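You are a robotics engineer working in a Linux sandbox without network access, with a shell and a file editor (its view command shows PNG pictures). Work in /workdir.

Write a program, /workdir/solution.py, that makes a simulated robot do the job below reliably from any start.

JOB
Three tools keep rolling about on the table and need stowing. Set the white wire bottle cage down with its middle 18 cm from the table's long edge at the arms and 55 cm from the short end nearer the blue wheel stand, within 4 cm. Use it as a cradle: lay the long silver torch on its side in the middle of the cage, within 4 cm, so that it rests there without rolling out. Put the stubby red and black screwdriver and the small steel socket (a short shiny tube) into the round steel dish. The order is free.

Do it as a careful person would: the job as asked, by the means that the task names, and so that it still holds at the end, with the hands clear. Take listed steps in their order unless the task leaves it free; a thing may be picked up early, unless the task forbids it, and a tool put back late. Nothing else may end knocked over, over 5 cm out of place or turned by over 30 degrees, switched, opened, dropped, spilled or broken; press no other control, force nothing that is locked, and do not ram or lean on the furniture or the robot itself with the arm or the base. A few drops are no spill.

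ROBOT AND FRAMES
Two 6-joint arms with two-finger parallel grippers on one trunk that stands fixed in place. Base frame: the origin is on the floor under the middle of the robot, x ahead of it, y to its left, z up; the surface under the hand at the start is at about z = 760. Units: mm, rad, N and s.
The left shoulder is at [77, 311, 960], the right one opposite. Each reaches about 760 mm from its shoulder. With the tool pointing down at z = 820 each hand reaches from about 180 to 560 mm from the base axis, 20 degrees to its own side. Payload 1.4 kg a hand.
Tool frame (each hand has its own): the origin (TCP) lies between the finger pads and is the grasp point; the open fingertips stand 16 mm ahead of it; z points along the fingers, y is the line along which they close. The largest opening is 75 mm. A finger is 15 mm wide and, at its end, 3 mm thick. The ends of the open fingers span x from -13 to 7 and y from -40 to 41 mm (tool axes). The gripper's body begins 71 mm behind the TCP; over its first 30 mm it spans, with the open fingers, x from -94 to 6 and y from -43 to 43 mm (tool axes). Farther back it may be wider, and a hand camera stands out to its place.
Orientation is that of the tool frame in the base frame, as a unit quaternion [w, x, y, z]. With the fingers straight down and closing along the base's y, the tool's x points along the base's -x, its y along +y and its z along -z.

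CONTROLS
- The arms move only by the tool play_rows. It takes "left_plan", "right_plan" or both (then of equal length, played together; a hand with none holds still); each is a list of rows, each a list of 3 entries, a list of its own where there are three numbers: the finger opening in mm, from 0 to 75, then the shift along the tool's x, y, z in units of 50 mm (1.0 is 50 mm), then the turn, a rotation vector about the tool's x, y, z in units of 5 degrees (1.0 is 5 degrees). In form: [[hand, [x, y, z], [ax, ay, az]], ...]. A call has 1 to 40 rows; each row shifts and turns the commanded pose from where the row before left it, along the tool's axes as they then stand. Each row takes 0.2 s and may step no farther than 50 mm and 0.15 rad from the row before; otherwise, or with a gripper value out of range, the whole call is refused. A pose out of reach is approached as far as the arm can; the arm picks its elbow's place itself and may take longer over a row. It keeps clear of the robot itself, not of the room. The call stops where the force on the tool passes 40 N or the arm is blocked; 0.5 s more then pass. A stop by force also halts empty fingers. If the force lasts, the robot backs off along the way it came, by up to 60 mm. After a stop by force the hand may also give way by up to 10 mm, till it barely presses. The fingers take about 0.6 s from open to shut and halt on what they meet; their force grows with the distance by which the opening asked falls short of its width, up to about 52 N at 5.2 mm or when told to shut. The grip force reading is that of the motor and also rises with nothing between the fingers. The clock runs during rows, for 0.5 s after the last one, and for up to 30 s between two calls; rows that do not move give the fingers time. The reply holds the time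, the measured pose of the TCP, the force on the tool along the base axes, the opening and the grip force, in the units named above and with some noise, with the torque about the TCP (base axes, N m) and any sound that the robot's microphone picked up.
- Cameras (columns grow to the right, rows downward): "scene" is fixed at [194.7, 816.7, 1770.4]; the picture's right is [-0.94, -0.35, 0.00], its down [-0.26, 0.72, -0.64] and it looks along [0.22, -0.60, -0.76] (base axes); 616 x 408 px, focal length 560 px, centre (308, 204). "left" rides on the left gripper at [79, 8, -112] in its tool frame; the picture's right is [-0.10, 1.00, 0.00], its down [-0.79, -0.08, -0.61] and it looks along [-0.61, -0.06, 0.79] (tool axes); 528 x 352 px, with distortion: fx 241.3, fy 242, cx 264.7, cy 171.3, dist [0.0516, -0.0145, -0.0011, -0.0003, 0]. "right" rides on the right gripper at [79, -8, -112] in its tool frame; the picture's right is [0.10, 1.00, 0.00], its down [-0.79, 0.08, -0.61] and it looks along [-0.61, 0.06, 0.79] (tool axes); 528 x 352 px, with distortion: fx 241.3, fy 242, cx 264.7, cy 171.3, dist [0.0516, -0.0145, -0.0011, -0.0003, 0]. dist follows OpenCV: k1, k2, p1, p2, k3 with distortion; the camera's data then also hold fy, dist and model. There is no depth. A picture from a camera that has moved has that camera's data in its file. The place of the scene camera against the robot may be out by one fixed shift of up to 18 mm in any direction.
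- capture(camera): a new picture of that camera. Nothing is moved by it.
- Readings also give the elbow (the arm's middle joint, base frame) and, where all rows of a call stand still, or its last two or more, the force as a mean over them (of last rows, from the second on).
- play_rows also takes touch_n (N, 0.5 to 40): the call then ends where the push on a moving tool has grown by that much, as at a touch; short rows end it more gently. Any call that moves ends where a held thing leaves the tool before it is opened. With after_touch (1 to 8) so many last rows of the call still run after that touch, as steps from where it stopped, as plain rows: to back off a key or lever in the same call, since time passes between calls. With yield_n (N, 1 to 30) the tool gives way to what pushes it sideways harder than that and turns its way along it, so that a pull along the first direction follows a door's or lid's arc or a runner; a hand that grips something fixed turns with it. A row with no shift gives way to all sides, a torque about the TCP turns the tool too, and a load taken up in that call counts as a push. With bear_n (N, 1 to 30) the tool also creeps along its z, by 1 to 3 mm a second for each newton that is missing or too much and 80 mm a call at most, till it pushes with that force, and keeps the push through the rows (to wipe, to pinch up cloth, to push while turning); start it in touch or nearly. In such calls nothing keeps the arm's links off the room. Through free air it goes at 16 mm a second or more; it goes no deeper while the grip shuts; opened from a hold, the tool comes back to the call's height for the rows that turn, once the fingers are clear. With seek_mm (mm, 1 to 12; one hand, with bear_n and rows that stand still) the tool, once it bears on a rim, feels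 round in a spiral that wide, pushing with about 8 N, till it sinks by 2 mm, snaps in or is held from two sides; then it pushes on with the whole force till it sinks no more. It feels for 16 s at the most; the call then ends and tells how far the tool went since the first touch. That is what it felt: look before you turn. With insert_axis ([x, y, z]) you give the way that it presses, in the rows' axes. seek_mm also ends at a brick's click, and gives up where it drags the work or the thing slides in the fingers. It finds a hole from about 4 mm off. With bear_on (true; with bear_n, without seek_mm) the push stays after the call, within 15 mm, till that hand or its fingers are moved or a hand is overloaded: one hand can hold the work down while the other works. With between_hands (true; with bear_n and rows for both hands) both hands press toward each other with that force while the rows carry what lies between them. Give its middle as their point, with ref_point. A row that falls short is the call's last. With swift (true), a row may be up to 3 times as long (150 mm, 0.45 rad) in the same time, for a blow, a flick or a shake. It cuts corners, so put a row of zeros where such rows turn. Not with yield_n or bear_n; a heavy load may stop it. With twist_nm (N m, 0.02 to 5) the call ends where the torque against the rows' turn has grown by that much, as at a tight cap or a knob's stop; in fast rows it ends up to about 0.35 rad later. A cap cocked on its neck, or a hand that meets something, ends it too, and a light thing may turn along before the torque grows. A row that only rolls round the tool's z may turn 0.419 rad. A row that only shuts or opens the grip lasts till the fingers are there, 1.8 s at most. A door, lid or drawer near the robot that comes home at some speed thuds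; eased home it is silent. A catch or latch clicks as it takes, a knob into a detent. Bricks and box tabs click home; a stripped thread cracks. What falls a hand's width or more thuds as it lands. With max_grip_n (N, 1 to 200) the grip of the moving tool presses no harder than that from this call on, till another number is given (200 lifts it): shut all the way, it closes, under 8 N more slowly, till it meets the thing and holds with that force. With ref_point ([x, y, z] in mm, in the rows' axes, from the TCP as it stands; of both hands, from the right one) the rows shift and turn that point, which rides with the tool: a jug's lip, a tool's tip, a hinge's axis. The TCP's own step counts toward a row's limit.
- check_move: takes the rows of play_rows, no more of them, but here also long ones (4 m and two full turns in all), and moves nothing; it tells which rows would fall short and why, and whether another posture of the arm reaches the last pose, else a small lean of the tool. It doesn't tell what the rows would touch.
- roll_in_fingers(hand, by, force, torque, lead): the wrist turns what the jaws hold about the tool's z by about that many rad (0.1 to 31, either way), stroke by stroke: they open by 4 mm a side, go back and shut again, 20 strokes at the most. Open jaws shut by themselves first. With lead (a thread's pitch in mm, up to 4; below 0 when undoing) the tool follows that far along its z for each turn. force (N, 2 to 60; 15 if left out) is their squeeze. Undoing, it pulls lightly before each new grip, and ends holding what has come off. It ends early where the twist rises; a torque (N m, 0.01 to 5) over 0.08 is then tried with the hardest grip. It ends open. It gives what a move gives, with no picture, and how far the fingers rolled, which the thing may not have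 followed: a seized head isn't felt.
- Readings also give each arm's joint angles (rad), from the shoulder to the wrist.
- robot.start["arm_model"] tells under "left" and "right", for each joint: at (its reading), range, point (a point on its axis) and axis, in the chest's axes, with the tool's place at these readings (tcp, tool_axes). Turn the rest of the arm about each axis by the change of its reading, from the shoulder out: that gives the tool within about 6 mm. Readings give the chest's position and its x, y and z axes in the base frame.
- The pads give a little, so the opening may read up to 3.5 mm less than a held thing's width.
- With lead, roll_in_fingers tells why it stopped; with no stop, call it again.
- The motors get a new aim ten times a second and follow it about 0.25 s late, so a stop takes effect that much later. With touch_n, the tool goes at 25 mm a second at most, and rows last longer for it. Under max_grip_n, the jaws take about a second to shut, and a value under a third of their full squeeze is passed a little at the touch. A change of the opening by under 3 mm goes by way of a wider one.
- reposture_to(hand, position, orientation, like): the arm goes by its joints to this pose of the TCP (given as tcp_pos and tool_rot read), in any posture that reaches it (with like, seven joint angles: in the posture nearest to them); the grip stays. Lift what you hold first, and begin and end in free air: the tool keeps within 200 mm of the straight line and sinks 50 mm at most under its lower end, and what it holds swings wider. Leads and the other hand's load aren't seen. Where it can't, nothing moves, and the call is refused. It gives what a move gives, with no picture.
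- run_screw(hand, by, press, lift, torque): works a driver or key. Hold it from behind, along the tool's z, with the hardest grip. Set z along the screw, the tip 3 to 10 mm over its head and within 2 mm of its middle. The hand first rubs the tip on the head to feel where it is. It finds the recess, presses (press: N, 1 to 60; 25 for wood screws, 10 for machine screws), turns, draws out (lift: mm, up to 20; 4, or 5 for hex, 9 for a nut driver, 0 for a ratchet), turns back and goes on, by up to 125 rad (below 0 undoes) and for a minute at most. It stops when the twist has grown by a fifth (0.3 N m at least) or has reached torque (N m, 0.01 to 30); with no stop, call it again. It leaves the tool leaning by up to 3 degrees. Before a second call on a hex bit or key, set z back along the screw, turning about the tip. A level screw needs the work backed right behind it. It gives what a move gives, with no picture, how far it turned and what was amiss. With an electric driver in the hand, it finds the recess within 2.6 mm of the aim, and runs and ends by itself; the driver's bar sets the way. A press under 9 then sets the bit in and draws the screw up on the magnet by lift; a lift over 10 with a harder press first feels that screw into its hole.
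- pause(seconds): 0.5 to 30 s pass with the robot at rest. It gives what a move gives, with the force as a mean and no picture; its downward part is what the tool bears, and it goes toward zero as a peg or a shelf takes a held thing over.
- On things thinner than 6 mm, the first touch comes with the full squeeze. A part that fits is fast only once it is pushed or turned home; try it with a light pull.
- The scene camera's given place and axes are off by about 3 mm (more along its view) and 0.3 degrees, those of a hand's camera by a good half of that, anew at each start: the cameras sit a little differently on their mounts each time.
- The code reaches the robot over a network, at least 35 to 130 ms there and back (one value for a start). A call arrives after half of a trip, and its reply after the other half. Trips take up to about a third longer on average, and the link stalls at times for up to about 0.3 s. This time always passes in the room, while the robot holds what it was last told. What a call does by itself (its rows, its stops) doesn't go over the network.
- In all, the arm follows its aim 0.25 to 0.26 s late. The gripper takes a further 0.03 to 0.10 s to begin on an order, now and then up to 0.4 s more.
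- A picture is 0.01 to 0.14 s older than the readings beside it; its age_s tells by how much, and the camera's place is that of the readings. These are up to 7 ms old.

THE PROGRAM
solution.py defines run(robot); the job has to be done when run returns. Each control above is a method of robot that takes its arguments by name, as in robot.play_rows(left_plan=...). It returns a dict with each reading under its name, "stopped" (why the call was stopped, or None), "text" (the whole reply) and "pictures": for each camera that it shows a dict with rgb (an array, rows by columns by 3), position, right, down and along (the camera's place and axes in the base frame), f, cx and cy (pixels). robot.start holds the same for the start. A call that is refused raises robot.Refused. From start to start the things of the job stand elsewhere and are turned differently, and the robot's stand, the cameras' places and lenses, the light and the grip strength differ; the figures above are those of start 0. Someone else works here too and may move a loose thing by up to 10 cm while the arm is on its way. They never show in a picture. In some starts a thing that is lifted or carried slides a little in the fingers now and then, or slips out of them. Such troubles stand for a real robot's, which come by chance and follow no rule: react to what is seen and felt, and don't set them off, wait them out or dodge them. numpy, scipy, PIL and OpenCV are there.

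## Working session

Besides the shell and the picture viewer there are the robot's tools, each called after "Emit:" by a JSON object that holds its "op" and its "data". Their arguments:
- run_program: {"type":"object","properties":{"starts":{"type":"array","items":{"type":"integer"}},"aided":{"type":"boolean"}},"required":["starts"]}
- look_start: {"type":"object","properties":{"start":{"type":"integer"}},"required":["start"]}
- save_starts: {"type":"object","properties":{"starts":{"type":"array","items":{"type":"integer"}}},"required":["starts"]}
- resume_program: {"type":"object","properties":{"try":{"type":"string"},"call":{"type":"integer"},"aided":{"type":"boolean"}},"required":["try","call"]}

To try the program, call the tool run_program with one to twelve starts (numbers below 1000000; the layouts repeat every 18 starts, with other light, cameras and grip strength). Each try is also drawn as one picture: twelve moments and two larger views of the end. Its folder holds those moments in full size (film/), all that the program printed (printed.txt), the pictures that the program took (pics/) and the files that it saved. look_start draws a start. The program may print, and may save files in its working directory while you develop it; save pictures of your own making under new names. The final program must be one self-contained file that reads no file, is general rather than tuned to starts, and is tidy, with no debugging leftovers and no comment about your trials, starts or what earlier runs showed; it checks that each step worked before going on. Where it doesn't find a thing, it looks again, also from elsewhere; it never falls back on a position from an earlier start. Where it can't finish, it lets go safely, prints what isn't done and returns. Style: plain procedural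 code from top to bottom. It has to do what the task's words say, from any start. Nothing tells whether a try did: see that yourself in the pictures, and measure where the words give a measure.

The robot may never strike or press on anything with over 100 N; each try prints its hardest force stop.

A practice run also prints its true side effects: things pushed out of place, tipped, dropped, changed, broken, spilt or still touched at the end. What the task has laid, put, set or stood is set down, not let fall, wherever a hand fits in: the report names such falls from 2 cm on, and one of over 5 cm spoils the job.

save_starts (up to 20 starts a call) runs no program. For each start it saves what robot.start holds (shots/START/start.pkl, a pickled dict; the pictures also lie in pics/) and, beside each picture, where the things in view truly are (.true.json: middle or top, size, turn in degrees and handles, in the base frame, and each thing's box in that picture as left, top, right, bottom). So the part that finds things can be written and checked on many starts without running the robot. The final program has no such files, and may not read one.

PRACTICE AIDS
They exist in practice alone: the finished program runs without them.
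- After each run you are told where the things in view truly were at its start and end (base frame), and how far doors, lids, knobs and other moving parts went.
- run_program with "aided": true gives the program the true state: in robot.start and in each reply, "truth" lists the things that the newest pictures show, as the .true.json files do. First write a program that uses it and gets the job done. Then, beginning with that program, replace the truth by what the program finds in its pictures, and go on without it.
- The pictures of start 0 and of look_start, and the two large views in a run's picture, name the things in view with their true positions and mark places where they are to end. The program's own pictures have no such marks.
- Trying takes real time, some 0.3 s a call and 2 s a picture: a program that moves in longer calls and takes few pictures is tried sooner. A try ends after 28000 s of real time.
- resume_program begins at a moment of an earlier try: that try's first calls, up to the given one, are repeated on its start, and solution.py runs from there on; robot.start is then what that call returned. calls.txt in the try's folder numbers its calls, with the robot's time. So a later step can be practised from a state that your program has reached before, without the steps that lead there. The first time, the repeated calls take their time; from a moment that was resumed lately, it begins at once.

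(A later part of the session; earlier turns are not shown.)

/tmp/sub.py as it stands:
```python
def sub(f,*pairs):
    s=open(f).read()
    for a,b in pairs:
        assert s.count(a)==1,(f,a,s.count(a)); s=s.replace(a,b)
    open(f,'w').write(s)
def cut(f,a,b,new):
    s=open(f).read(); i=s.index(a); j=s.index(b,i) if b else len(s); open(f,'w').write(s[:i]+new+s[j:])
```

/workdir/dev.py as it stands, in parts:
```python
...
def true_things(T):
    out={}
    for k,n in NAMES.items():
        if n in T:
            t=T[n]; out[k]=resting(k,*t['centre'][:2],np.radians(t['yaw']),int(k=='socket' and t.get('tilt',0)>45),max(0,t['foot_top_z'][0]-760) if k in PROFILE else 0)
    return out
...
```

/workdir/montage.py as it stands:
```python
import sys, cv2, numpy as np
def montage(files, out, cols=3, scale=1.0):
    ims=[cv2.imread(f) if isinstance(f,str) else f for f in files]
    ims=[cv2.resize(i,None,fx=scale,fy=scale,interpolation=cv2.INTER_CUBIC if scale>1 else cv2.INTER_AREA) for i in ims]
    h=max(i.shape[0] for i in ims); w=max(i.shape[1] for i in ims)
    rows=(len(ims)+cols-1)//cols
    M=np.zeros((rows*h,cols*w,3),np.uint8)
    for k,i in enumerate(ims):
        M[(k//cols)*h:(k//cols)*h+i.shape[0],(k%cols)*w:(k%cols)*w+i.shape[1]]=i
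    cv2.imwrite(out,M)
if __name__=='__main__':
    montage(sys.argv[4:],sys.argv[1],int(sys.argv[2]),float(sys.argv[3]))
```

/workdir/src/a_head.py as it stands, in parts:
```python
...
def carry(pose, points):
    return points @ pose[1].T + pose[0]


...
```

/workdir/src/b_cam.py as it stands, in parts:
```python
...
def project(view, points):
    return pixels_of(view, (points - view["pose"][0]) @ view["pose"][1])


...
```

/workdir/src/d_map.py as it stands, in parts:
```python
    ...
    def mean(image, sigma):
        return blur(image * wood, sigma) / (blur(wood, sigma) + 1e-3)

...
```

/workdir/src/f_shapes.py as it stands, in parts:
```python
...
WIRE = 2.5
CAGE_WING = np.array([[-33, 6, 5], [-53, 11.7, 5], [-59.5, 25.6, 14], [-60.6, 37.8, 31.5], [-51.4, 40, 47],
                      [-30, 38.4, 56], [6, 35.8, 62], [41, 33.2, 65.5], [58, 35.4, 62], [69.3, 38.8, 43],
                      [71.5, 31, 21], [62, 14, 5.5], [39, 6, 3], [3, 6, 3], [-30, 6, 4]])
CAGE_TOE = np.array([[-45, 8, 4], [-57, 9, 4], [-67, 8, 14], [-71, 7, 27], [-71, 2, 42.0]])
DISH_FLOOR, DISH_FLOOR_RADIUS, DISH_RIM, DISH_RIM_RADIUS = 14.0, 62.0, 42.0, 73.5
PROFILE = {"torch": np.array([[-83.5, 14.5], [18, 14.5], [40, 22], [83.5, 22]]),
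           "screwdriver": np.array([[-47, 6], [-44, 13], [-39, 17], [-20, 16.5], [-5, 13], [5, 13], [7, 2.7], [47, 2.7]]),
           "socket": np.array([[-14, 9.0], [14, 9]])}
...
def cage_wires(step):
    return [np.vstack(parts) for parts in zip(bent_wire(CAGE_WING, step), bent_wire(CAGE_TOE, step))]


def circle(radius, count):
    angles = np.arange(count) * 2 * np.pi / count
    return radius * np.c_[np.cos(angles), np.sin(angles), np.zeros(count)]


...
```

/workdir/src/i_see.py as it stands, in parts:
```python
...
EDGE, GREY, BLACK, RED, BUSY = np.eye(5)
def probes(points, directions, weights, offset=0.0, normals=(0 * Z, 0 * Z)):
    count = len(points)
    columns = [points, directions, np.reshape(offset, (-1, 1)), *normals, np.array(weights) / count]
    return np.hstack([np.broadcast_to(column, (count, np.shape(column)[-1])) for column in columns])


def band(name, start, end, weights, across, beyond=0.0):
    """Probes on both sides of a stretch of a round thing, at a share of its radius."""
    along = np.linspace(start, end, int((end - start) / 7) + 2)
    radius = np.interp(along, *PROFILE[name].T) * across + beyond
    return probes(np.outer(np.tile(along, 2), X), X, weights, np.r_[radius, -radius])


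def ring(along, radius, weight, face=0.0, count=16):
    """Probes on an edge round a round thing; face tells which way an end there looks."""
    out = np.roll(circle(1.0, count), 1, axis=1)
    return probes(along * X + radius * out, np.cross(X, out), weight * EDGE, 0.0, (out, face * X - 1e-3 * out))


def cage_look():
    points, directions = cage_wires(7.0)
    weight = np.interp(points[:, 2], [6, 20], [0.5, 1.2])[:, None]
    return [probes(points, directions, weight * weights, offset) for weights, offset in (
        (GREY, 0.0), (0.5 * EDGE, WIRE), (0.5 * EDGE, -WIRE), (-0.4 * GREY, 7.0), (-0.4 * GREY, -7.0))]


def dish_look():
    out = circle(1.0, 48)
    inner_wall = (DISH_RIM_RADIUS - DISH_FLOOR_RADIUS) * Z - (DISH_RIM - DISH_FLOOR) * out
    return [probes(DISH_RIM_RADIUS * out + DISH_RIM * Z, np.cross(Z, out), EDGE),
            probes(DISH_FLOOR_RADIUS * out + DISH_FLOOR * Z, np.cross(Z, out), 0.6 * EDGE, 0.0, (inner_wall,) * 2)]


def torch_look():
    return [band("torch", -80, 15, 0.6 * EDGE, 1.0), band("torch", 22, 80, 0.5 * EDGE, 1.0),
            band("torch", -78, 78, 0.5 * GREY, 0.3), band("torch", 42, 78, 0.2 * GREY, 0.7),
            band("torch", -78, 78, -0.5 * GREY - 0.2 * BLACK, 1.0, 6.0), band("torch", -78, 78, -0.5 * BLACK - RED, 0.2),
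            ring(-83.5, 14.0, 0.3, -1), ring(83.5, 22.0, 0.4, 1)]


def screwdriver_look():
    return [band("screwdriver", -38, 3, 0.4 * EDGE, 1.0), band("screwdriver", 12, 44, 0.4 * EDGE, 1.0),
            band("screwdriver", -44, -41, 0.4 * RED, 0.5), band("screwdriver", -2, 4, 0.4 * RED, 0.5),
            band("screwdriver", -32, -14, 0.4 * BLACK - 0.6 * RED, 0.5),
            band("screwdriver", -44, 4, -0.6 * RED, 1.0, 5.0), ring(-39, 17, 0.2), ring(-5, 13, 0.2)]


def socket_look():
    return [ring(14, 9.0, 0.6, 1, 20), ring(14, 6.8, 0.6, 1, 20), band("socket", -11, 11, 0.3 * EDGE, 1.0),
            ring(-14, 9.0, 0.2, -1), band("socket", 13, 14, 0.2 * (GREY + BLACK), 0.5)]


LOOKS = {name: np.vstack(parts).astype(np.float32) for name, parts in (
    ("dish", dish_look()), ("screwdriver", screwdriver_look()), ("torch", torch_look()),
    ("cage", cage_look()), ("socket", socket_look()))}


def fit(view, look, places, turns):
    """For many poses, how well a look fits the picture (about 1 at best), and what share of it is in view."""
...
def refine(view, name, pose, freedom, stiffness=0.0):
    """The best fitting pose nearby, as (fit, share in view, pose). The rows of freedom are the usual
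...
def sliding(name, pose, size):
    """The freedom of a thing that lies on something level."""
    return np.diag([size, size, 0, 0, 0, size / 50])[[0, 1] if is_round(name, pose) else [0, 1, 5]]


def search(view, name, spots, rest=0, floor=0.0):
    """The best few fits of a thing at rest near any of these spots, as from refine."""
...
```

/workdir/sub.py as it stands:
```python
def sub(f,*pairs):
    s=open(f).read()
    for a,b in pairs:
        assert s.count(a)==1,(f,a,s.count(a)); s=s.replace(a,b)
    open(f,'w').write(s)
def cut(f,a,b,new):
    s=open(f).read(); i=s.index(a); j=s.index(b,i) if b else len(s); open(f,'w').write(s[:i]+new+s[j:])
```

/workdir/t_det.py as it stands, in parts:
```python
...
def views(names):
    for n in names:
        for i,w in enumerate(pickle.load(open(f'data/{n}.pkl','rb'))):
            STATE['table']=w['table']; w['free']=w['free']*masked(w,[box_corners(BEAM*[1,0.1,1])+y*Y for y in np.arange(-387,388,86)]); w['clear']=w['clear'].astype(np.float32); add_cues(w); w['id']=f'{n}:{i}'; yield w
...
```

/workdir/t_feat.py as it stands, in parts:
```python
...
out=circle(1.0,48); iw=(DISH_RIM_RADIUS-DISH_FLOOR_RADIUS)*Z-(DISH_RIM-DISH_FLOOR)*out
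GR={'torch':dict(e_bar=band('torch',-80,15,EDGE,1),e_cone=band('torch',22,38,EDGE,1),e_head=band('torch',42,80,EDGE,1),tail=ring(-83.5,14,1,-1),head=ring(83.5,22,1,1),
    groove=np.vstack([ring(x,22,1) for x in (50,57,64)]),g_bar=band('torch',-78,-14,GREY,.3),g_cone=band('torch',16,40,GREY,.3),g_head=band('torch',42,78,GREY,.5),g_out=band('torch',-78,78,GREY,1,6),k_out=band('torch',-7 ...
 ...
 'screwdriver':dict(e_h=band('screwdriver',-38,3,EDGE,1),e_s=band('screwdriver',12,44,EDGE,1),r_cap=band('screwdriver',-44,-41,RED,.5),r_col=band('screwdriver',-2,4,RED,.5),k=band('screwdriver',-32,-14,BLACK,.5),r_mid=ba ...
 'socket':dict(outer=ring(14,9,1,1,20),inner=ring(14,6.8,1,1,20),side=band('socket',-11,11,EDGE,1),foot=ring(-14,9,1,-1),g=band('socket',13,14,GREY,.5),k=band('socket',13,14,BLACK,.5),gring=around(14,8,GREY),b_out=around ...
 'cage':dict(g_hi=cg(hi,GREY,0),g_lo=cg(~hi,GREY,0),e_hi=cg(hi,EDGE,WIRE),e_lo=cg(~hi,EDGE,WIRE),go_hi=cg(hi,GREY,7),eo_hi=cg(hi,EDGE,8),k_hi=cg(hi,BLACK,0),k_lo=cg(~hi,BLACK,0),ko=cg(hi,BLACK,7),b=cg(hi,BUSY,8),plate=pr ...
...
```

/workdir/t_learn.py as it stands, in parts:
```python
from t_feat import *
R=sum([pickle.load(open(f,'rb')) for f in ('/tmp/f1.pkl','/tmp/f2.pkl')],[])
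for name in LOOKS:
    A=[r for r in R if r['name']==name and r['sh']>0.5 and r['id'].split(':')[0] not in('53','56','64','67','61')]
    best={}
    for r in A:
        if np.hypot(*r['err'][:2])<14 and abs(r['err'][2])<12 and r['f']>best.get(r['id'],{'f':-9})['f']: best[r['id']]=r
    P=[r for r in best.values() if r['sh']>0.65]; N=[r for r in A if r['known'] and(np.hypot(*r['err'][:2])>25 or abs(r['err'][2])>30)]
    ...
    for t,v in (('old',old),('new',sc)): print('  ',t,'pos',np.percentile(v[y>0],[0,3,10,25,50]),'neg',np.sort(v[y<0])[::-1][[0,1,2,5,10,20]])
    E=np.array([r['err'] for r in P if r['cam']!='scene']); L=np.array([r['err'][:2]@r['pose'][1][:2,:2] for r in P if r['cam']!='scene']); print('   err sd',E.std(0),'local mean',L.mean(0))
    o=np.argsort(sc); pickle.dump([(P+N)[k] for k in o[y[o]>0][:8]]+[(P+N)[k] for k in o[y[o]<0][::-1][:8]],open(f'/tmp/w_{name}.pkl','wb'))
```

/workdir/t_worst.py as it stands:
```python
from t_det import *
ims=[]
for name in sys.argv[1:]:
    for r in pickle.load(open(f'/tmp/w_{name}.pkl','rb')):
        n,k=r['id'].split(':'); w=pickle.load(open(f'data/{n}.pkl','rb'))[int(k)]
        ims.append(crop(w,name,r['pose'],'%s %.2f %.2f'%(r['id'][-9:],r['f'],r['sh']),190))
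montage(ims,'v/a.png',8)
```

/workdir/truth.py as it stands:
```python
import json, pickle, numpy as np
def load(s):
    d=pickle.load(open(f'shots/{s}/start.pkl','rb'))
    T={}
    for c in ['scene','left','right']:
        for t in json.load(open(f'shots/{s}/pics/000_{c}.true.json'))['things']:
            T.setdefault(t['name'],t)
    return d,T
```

View /workdir/v/a.png

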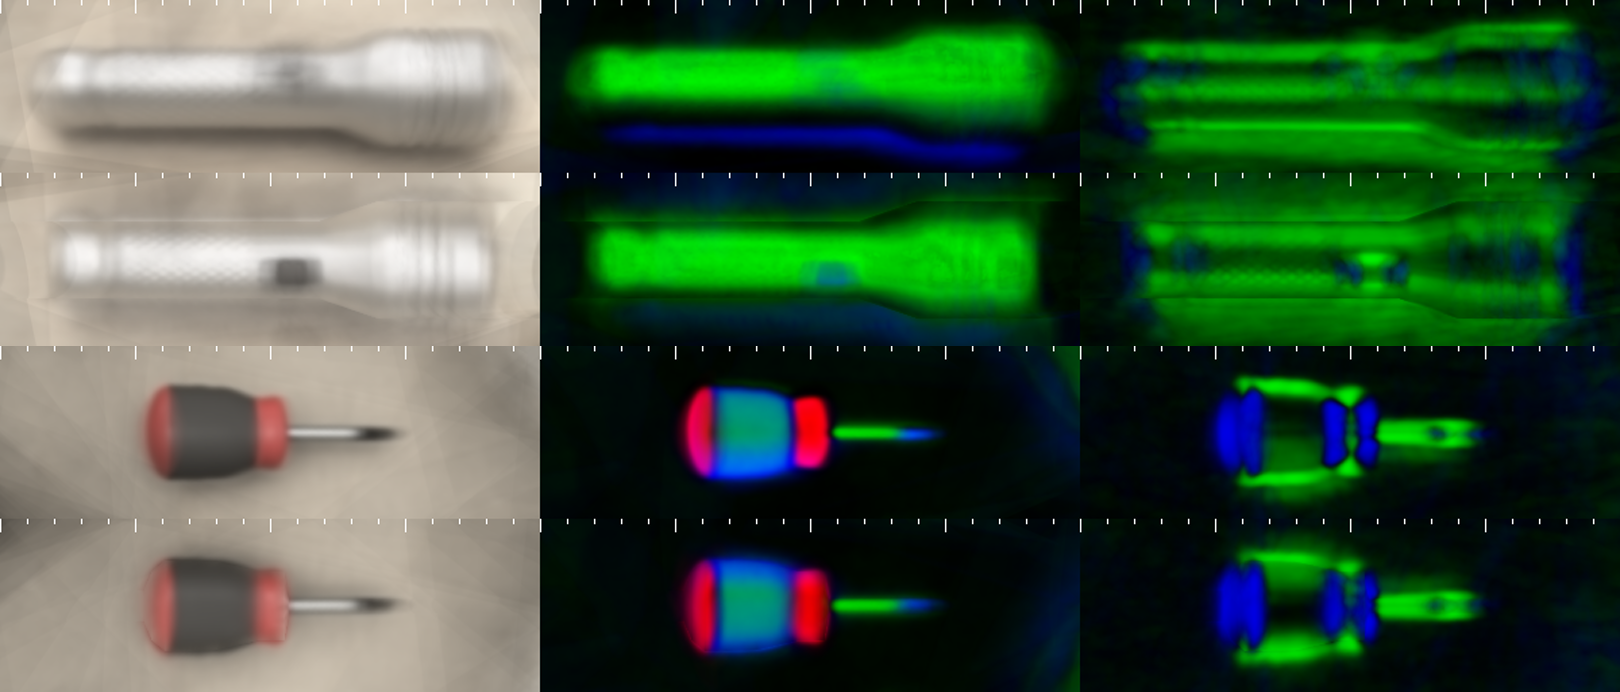

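```bash
cd /workdir; export OMP_NUM_THREADS=1
python - <<'EOF'
from sub import *
sub('src/f_shapes.py',('[[-83.5, 14.5], [18, 14.5], [40, 22], [83.5, 22]]','[[-82, 14.5], [24, 14.5], [41, 22], [82, 22]]'),
('[[-47, 6], [-44, 13], [-39, 17], [-20, 16.5], [-5, 13], [5, 13], [7, 2.7], [47, 2.7]]','[[-46, 6], [-43, 13], [-37, 17], [-20, 16.5], [-5, 12.5], [6, 13], [7, 2.7], [47, 2.7]]'))
cut('src/i_see.py','def ring(','def cage_look','''def coat(name, start, end, weights):
    """Probes on the side of a stretch of a round thing that faces the camera."""
    along, out = np.linspace(start, end, int((end - start) / 8) + 2), np.roll(circle(1.0, 8), 1, axis=1)
    points = np.vstack([x * X + 0.8 * np.interp(x, *PROFILE[name].T) * out for x in along])
    return probes(points, X, 2 * weights, 0.0, (np.tile(out, (len(along), 1)),) * 2)


def ring(along, radius, weights, face=0.0, count=16):
    """Probes round a round thing; face tells which way an end there looks."""
    out = np.roll(circle(1.0, count), 1, axis=1)
    return probes(along * X + radius * out, np.cross(X, out), weights, 0.0, (out, face * X + 1e-3 * out))


''')
s=open('src/i_see.py').read()
import re
s=re.sub(r'ring\((-?[\d.]+), ([\d.]+), ([\d.]+)',r'ring(\1, \2, \3 * EDGE',s); open('src/i_see.py','w').write(s)
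cut('t_feat.py',"GR={'torch'"," 'socket':dict",'''def ring(x,r,w,*a,_r=ring): return _r(x,r,w*EDGE,*a)
GR={'torch':dict(e_bar=band('torch',-78,22,EDGE,1),e_head=band('torch',28,79,EDGE,1),tail=ring(-81,14,1,-1),head=ring(82,21.5,1,1),
    g_bar=band('torch',-74,-8,GREY,.5),g_head=band('torch',42,76,GREY,.8),g_hin=band('torch',30,76,GREY,.3),g_out=band('torch',-74,20,GREY,1,3.5),g_out2=band('torch',42,78,GREY,1,5),k_out=band('torch',-78,78,BLACK,1,6),b_out=band('torch',-78,78,BUSY,1,8),e_out=band('torch',-78,10,EDGE,1,7.5),
    k_in=band('torch',26,78,BLACK,.4),k_in2=band('torch',-74,-12,BLACK,.4),switch=probes(np.array([[x,y,17.] for x in(4,7.5,11) for y in(-2,2)]),X,BLACK),sw_b=probes(np.array([[x,y,17.] for x in(0,15) for y in(-2,2)]),Y,EDGE),e_mid=band('torch',42,78,EDGE,.3)),
 'screwdriver':dict(e_h=band('screwdriver',-36,4,EDGE,1),e_s=band('screwdriver',12,44,EDGE,1),r_cap=coat('screwdriver',-43,-39,RED),r_col=coat('screwdriver',-2,4,RED),k=coat('screwdriver',-31,-12,BLACK),r_mid=coat('screwdriver',-31,-12,RED),r_out=band('screwdriver',-44,4,RED,1,5),k_out=band('screwdriver',-44,44,BLACK,1,6),ring1=ring(-37,17,1),ring2=ring(-5,12.5,1),ring3=ring(6.5,12,1,1),tip=band('screwdriver',36,43,BLACK,0),shaft=band('screwdriver',14,30,GREY,0),e_so=band('screwdriver',20,44,EDGE,1,6)),
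''')
sub('t_learn.py',("R=sum([pickle.load(open(f,'rb')) for f in ('/tmp/f1.pkl','/tmp/f2.pkl')],[])","""R=sum([pickle.load(open(f,'rb')) for f in ('/tmp/f1.pkl','/tmp/f2.pkl')],[])
if len(sys.argv)>1:
  for w in views(['012_start3','012_start6','012_start41']+[str(k) for k in range(78)]):
    for r in R:
        if r['id']==w['id'] and r['name'] in sys.argv[1:]:
            r['F']=np.nan_to_num([a[0]*(0.75*b[0]+0.25)/(0.75*r['sh']+0.25) for a,b in [fit(w,g.astype(np.float32),r['pose'][0][None],r['pose'][1][None]) for g in GR[r['name']].values()]])"""),
("    E=np.array(","""    Ps={r['id']:v for r,v in zip(P,sc)}; far=np.array([np.hypot(*r['err'][:2])>70 for r in N]); print('   far neg',np.sort(sc[y<0][far])[::-1][[0,1,2,5,10,20]],'beaten in',sorted({r['id'] for r,v in zip(N,sc[y<0]) if v>Ps.get(r['id'],99)}))
    E=np.array("""))
EOF
python t_learn.py torch screwdriver
```

```text
 dish 162 313 bias -7.5
rim 9.5 (0.71/0.28)  floor 8.1 (0.73/0.13)  calm -3.0 (0.13/0.54)  g 0.3 (0.67/0.28)
   old pos [0.52 0.58 0.62 0.66 0.73] neg [0.42 0.42 0.41 0.38 0.38 0.35]
   new pos [0.09 0.8  2.09 3.59 5.47] neg [-1.44 -1.67 -1.91 -2.49 -2.62 -3.01]
   far neg [-1.67 -2.49 -2.61 -3.01 -3.24 -3.81] beaten in []
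   err sd [1.33 1.38 0.  ] local mean [-0.14  0.72]

 screwdriver 167 680 bias -13.0
e_h 5.2 (0.62/0.42)  e_s 4.7 (0.53/0.40)  r_cap 2.2 (0.69/0.22)  r_col 0.8 (0.77/0.35)  k 0.6 (0.67/0.63)  r_mid 0.3 (0.03/0.03)  r_out -0.4 (0.02/0.02)  k_out 0.2 (0.06/0.23)  ring1 7.5 (0.62/0.07)  ring2 4.1 (0.56/0.14)  ring3 2.9 (0.38/0.04)  tip -0.9 (0.45/0.36)  shaft 3.3 (0.62/0.19)  e_so -0.9 (0.12/0.20)
   old pos [0.42 0.47 0.53 0.58 0.65] neg [0.65 0.64 0.63 0.62 0.6  0.58]
   new pos [-3.08  0.06  1.3   2.9   4.77] neg [ 0.29  0.17  0.03 -0.59 -0.9  -1.46]
   far neg [ 0.03 -1.08 -1.76 -2.01 -2.54 -3.45] beaten in ['20:0']
   err sd [1.97 2.4  1.82] local mean [ 0.24 -0.58]

 torch 181 911 bias -9.6
e_bar 6.3 (0.65/0.48)  e_head 1.6 (0.56/0.45)  tail 1.7 (0.31/0.14)  head 6.6 (0.44/0.09)  g_bar -0.8 (0.55/0.48)  g_head 2.1 (0.27/0.29)  g_hin 5.3 (0.69/0.42)  g_out -5.0 (0.05/0.11)  g_out2 -3.9 (0.05/0.09)  k_out 0.3 (0.15/0.11)  b_out -2.3 (0.40/0.38)  e_out 4.4 (0.33/0.25)  k_in -4.5 (0.06/0.09)  k_in2 -1.0 (0.01/0.04)  switch 2.9 (0.24/0.07)  sw_b 0.8 (-0.33/-0.32)  e_mid -2.5 (0.21/0.24)
   old pos [0.33 0.42 0.45 0.49 0.52] neg [0.58 0.58 0.58 0.58 0.57 0.55]
   new pos [-3.68 -1.73 -0.09  1.13  2.76] neg [ 2.49  1.07  0.75  0.17  0.08 -0.38]
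   far neg [ 2.49  0.64 -0.19 -0.38 -0.98 -1.83] beaten in ['012_start41:12', '012_start6:3']
   err sd [1.81 2.75 1.39] local mean [-0.78 -0.63]

 cage 101 680 bias -6.3
g_hi 6.4 (0.50/0.32)  g_lo 5.5 (0.70/0.33)  e_hi 8.0 (0.41/0.21)  e_lo 0.5 (0.40/0.27)  go_hi -3.6 (0.16/0.22)  eo_hi -4.7 (0.10/0.10)  k_hi -2.4 (0.00/0.20)  k_lo -2.4 (0.00/0.22)  ko -2.7 (0.00/0.20)  b 1.9 (0.38/0.37)  plate -4.0 (0.61/0.38)
   old pos [0.17 0.24 0.29 0.35 0.4 ] neg [0.48 0.48 0.42 0.39 0.37 0.35]
   new pos [-2.57 -1.26 -0.24  0.67  1.51] neg [1.31 1.31 1.1  1.02 0.55 0.19]
   far neg [-2.08 -2.37 -2.42 -2.89 -3.21 -3.37] beaten in []
   err sd [1.46 1.67 0.65] local mean [-0.08  0.13]

 socket 147 949 bias -7.7
outer 4.5 (0.72/0.41)  inner 3.1 (0.74/0.41)  side 3.1 (0.42/0.06)  foot 7.3 (0.57/0.09)  g -1.1 (0.43/0.50)  k 2.5 (0.55/0.67)  gring 1.7 (0.40/0.42)  b_out -3.8 (0.31/0.55)  g_out -3.0 (0.07/0.30)  k_out 0.1 (0.04/0.32)  k_body -3.6 (0.02/0.34)  g_body 0.6 (0.16/0.25)  busy 0.8 (0.88/0.79)
   old pos [0.36 0.41 0.53 0.59 0.64] neg [0.61 0.6  0.6  0.59 0.57 0.56]
   new pos [-2.65 -0.97  1.58  3.32  4.61] neg [ 0.12 -0.43 -0.47 -0.75 -1.09 -1.45]
   far neg [ 0.12 -0.43 -0.47 -0.75 -1.09 -1.45] beaten in ['012_start41:0', '012_start41:15', '41:0']
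   err sd [1.37 1.46 0.  ] local mean [0.   0.16]
```

```bash
cd /workdir; export OMP_NUM_THREADS=1
python - <<'EOF'
from sub import *
cut('src/i_see.py','def cage_look','LOOKS =','''def cage_look():
    points, directions = cage_wires(7.0)
    high = np.interp(points[:, 2], [6, 20], [0.4, 1.2])[:, None]
    return [probes(points, directions, high * weights, offset) for weights, offset in (
        (GREY - 0.5 * BLACK, 0.0), (0.6 * EDGE, WIRE), (0.6 * EDGE, -WIRE),
        (-0.3 * (GREY + EDGE + BLACK), 7.5), (-0.3 * (GREY + EDGE + BLACK), -7.5))]


def dish_look():
    out = circle(1.0, 48)
    inner_wall = (DISH_RIM_RADIUS - DISH_FLOOR_RADIUS) * Z - (DISH_RIM - DISH_FLOOR) * out
    return [probes(DISH_RIM_RADIUS * out + DISH_RIM * Z, np.cross(Z, out), EDGE),
            probes(DISH_FLOOR_RADIUS * out + DISH_FLOOR * Z, np.cross(Z, out), EDGE, 0.0, (inner_wall,) * 2)]


def torch_look():
    switch = np.array([[x, y, 15.0] for x in (4, 7.5, 11) for y in (3, 6)])
    return [band("torch", -78, 22, 0.7 * EDGE, 1.0), band("torch", 28, 79, 0.35 * EDGE, 1.0),
            ring(-81, 14.0, 0.35 * EDGE, -1), ring(82, 21.5, 0.7 * EDGE, 1), probes(switch, X, 0.25 * BLACK),
            band("torch", 30, 76, 0.45 * (GREY - BLACK), 0.3), band("torch", 42, 76, 0.2 * GREY, 0.8),
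            band("torch", -74, -10, 0.15 * GREY - 0.3 * BLACK, 0.3), band("torch", -74, 78, -0.9 * GREY, 1.0, 4.0)]


def screwdriver_look():
    return [band("screwdriver", -36, 4, 0.5 * EDGE, 1.0), band("screwdriver", 12, 44, 0.5 * EDGE, 1.0),
            ring(-37, 17.0, EDGE), ring(-5, 12.5, 0.6 * EDGE), ring(6.5, 12.0, 0.3 * EDGE, 1),
            coat("screwdriver", -43, -39, 0.4 * RED), coat("screwdriver", -2, 4, 0.3 * RED),
            coat("screwdriver", -31, -12, 0.15 * BLACK - 0.4 * RED), band("screwdriver", 14, 30, 0.2 * GREY, 0.0)]


def socket_look():
    around = np.roll(circle(17.0, 16), 1, axis=1) + 10 * X
    return [ring(14, 9.0, 0.5 * EDGE, 1, 20), ring(14, 6.8, 0.4 * EDGE, 1, 20), ring(-14, 9.0, 0.8 * EDGE, -1),
            band("socket", -11, 11, 0.35 * EDGE, 1.0), band("socket", 13, 14, 0.1 * GREY + 0.15 * BLACK, 0.5),
            band("socket", -10, -3, -0.3 * BLACK, 0.4), probes(around, X, -0.3 * (BUSY + GREY))]


''')
sub('t_feat.py',("for y in(-2,2)]),X,BLACK)","for y in(3,6)])-2*Z,X,BLACK)"))
EOF
(python t_feat.py /tmp/f1.pkl 012_start3 012_start6 $(seq 0 36) & python t_feat.py /tmp/f2.pkl 012_start41 $(seq 37 77); wait)
cat > t_stat.py <<'EOF'
from t_det import *
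R=sum([pickle.load(open(f,'rb')) for f in ('/tmp/f1.pkl','/tmp/f2.pkl')],[])
for name in LOOKS:
  for sc in (0,1):
    A=[r for r in R if r['name']==name and r['sh']>0.55 and (r['cam']=='scene')==sc and r['id'].split(':')[0] not in('53','56','64','67','61')]
    best={}
    for r in A:
        if np.hypot(*r['err'][:2])<14 and abs(r['err'][2])<12 and r['f']>best.get(r['id'],{'f':-9})['f']: best[r['id']]=r
    P=[r for r in best.values() if r['sh']>0.65]; N=[r for r in A if r['known'] and(np.hypot(*r['err'][:2])>25 or abs(r['err'][2])>30)]
    far=sorted([r for r in N if np.hypot(*r['err'][:2])>70],key=lambda r:-r['f']); Ps={r['id']:r['f'] for r in P}
    E=np.array([r['err'] for r in P]); L=np.array([r['err'][:2]@r['pose'][1][:2,:2] for r in P])
    print(name,'scene' if sc else 'hand',len(P),'pos',np.percentile([r['f'] for r in P],[0,3,10,25,50]),'far',np.array([r['f'] for r in far[:21]])[[0,1,2,5,10]],'beaten',sorted({r['id'] for r in N if r['f']>Ps.get(r['id'],99)}),'sd',E.std(0),L.mean(0))
    if not sc: pickle.dump(sorted(P,key=lambda r:r['f'])[:4]+far[:4],open(f'/tmp/w_{name}.pkl','wb'))
EOF
python t_stat.py; python t_worst.py torch cage screwdriver socket
```

```text
dish hand 94 pos [0.51 0.57 0.66 0.74 0.78] far [0.42 0.37 0.36 0.35 0.33] beaten [] sd [1.33 1.35 0.  ] [-0.09  0.61]
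dish scene 67 pos [0.53 0.56 0.58 0.62 0.66] far [0.33 0.32 0.3  0.29 0.27] beaten [] sd [1.9  1.49 0.  ] [-1.06  0.2 ]
screwdriver hand 89 pos [0.59 0.6  0.62 0.67 0.69] far [0.43 0.42 0.41 0.41 0.4 ] beaten [] sd [1.56 1.6  1.94] [-0.9 -0.6]
screwdriver scene 75 pos [0.4  0.45 0.49 0.53 0.57] far [0.45 0.43 0.43 0.42 0.4 ] beaten ['16:0'] sd [2.78 2.27 4.88] [-0.55 -0.25]
torch hand 104 pos [0.34 0.43 0.45 0.48 0.52] far [0.49 0.44 0.44 0.41 0.4 ] beaten ['66:2'] sd [1.44 1.69 0.8 ] [-0.69 -0.26]
torch scene 76 pos [0.45 0.46 0.49 0.51 0.55] far [0.48 0.41 0.41 0.36 0.35] beaten [] sd [1.48 1.58 1.35] [-0.16 -0.38]
cage hand 22 pos [0.18 0.27 0.35 0.36 0.41] far [0.22 0.17 0.16 0.15 0.12] beaten [] sd [1.47 1.71 0.53] [-0.04  0.09]
cage scene 78 pos [0.15 0.23 0.27 0.32 0.38] far [0.14 0.14 0.14 0.13 0.12] beaten [] sd [1.75 1.54 0.59] [0.29 0.13]
socket hand 69 pos [0.27 0.45 0.49 0.53 0.57] far [0.4  0.4  0.35 0.34 0.33] beaten [] sd [1.31 1.46 0.  ] [0.   0.16]
socket scene 77 pos [0.25 0.28 0.4  0.5  0.54] far [0.42 0.41 0.39 0.37 0.34] beaten ['5:0', '77:0'] sd [1.84 1.42 0.  ] [ 0.   -0.22]
```

View /workdir/v/a.png

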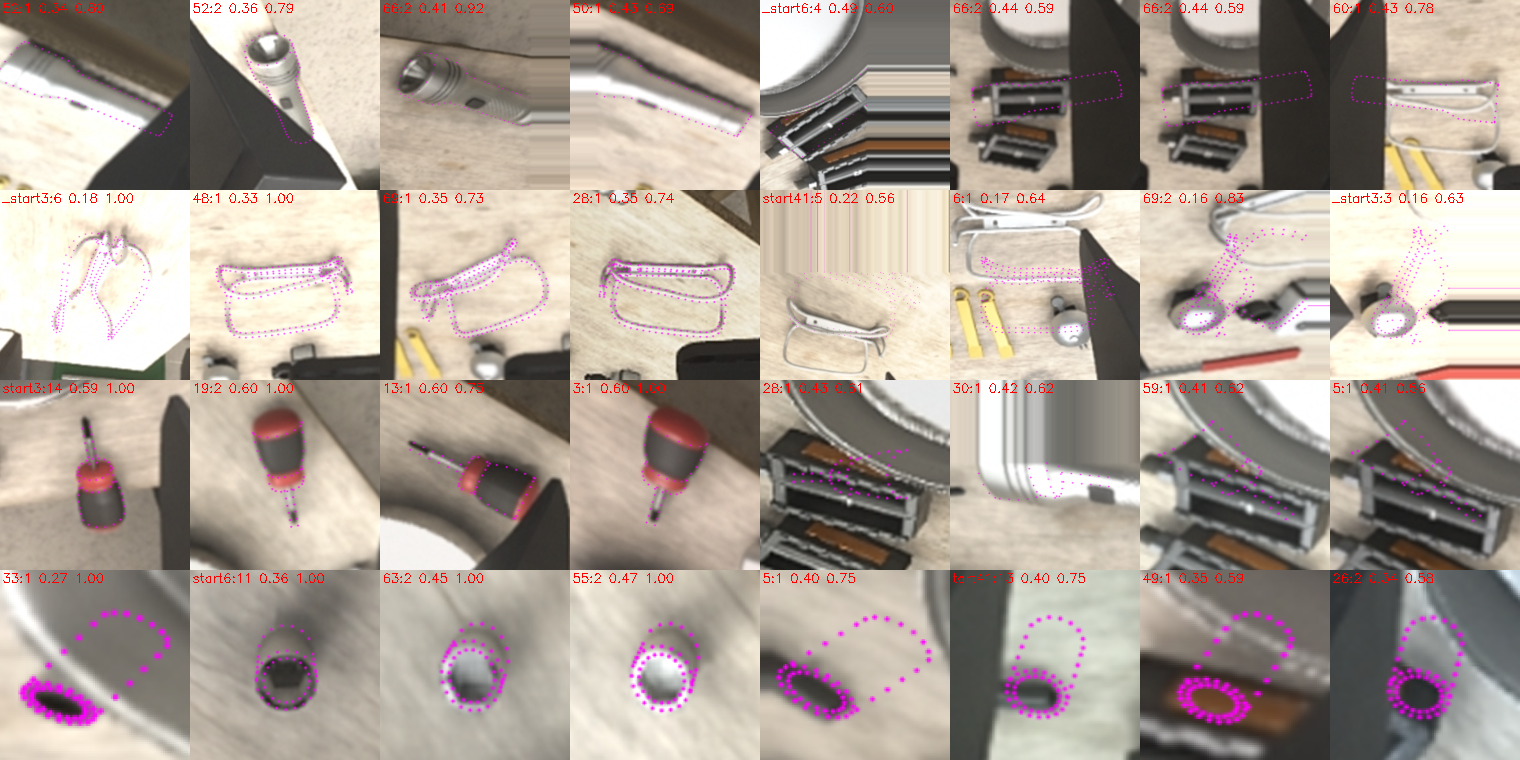

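```bash
cd /workdir; export OMP_NUM_THREADS=1
cat > t_cagefit.py <<'EOF'
from t_det import *
import dev; G=dev.__dict__
S=[]
for w in views(['012_start6','012_start3','012_start41','009_start3']):
    T=true_things(w['truth'])
    if w['camera']=='scene' or 'cage' not in T or w['truth']['bottle cage']['tilt']>3 or (w['load'] and w['load']['name']=='cage'): continue
    w['pose']=w['final']; C=search(w,'cage',T['cage'][0][:2]+np.mgrid[-6:7:3,-6:7:3].reshape(2,-1).T)
    if not C: continue
    f,sh,p=max(C,key=lambda c:c[0])
    if f>0.3 and sh>0.55 and np.linalg.norm(p[0]-w['pose'][0])<420: S.append([w,p]); print(w['id'],round(f,2),round(sh,2),p[0]-T['cage'][0],w['truth']['bottle cage']['size'])
def look_of():
    points,d=cage_wires(3.0)
    return np.vstack([probes(points,d,wt,o) for wt,o in ((GREY,0.),(.6*EDGE,WIRE),(.6*EDGE,-WIRE),(-.3*(GREY+EDGE),6.),(-.3*(GREY+EDGE),-6.))]).astype(np.float32)
def total(): 
    L=look_of(); return sum(fit(w,L,p[0][None],p[1][None])[0][0] for w,p in S)/len(S)
K0=[CAGE_WING.copy(),CAGE_TOE.copy()]
pen=lambda: 4e-5*(((G['CAGE_WING']-K0[0])**2).sum()+0.3*((G['CAGE_TOE']-K0[1])**2).sum())
best=total(); print(best)
for step in (2,1,1,0.5):
    for K in (G['CAGE_WING'],G['CAGE_TOE']):
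        for i in np.ndindex(K.shape):
            for s in (step,-step):
                while True:
                    K[i]+=s; v=total()-pen()
                    if v>best: best=v
                    else: K[i]-=s; break
    LOOKS['cage']=np.vstack(cage_look()).astype(np.float32)
    for e in S: e[1]=refine(e[0],'cage',e[1],sliding('cage',e[1],1.0))[2]
    best=total()-pen(); print(best)
print(G['CAGE_WING'].tolist(),G['CAGE_TOE'].tolist())
ims=[]
for w,p in S[:12]:
    k=4; im=cv2.resize(w['rgb'][:,:,::-1],None,fx=k,fy=k,interpolation=cv2.INTER_CUBIC); px=(project(w,carry(p,cage_wires(4.0)[0]))+.5)*k-.5
    for q in px: cv2.circle(im,(int(q[0]),int(q[1])),2,(255,0,255),-1)
    lo,hi=px.min(0),px.max(0); r=int((hi-lo).max()*1.1); ims.append(cv2.resize(cv2.getRectSubPix(im,(r,r),tuple((lo+hi)/2)),(390,390),interpolation=cv2.INTER_AREA))
montage(ims,'v/a.png',4)
EOF
python t_cagefit.py
```

```text
012_start6:1 0.44 0.66 [-1.55  0.29  0.  ] [150.0, 87.0, 68.0]
012_start6:2 0.39 0.6 [-1.91 -1.17  0.  ] [150.0, 87.0, 68.0]
012_start6:5 0.68 0.8 [-0.83 -0.82  0.  ] [150.0, 87.0, 68.0]
012_start6:6 0.66 0.87 [-0.98 -0.79  0.  ] [150.0, 87.0, 68.0]
012_start3:1 0.46 0.96 [1.61 0.07 0.  ] [150.0, 87.0, 68.0]
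012_start3:5 0.47 1.0 [0.98 0.26 0.  ] [150.0, 87.0, 68.0]
012_start41:1 0.46 1.0 [ 0.83 -1.96  0.  ] [150.0, 87.0, 68.0]
012_start41:5 0.49 1.0 [ 0.99 -1.35  0.  ] [150.0, 87.0, 68.0]
012_start41:6 0.46 0.99 [ 0.97 -1.43  0.  ] [150.0, 87.0, 68.0]
009_start3:1 0.47 0.93 [ 2.35 -0.53  0.  ] [150.0, 87.0, 68.0]
009_start3:2 0.41 0.93 [0.66 1.07 0.  ] [150.0, 87.0, 68.0]
009_start3:5 0.47 0.92 [0.47 0.5  0.  ] [150.0, 87.0, 68.0]
009_start3:7 0.47 0.99 [-0.14 -0.32  0.  ] [150.0, 87.0, 68.0]
009_start3:8 0.47 0.77 [-0.35 -0.43  0.  ] [150.0, 87.0, 68.0]
0.46515137
0.5147625644950866
0.5201760874671936
0.5219677028846741
0.5251929605979919
[[-36.0, 8.5, 4.5], [-53.0, 11.7, 6.0], [-59.5, 25.1, 14.0], [-60.6, 37.8, 34.0], [-51.4, 39.5, 47.0], [-28.0, 37.9, 56.0], [5.5, 35.3, 62.0], [42.0, 33.2, 65.5], [58.5, 35.9, 62.0], [69.3, 39.3, 44.5], [69.5, 31.0, 19.5], [60.0, 13.0, 6.0], [37.5, 8.0, 4.0], [1.5, 8.5, 3.5], [-29.5, 8.0, 3.5]] [[-45.0, 8.0, 5.5], [-60.0, 8.0, 6.0], [-68.5, 8.0, 9.5], [-73.0, 8.5, 23.5], [-71.0, 0.0, 42.5]]
```

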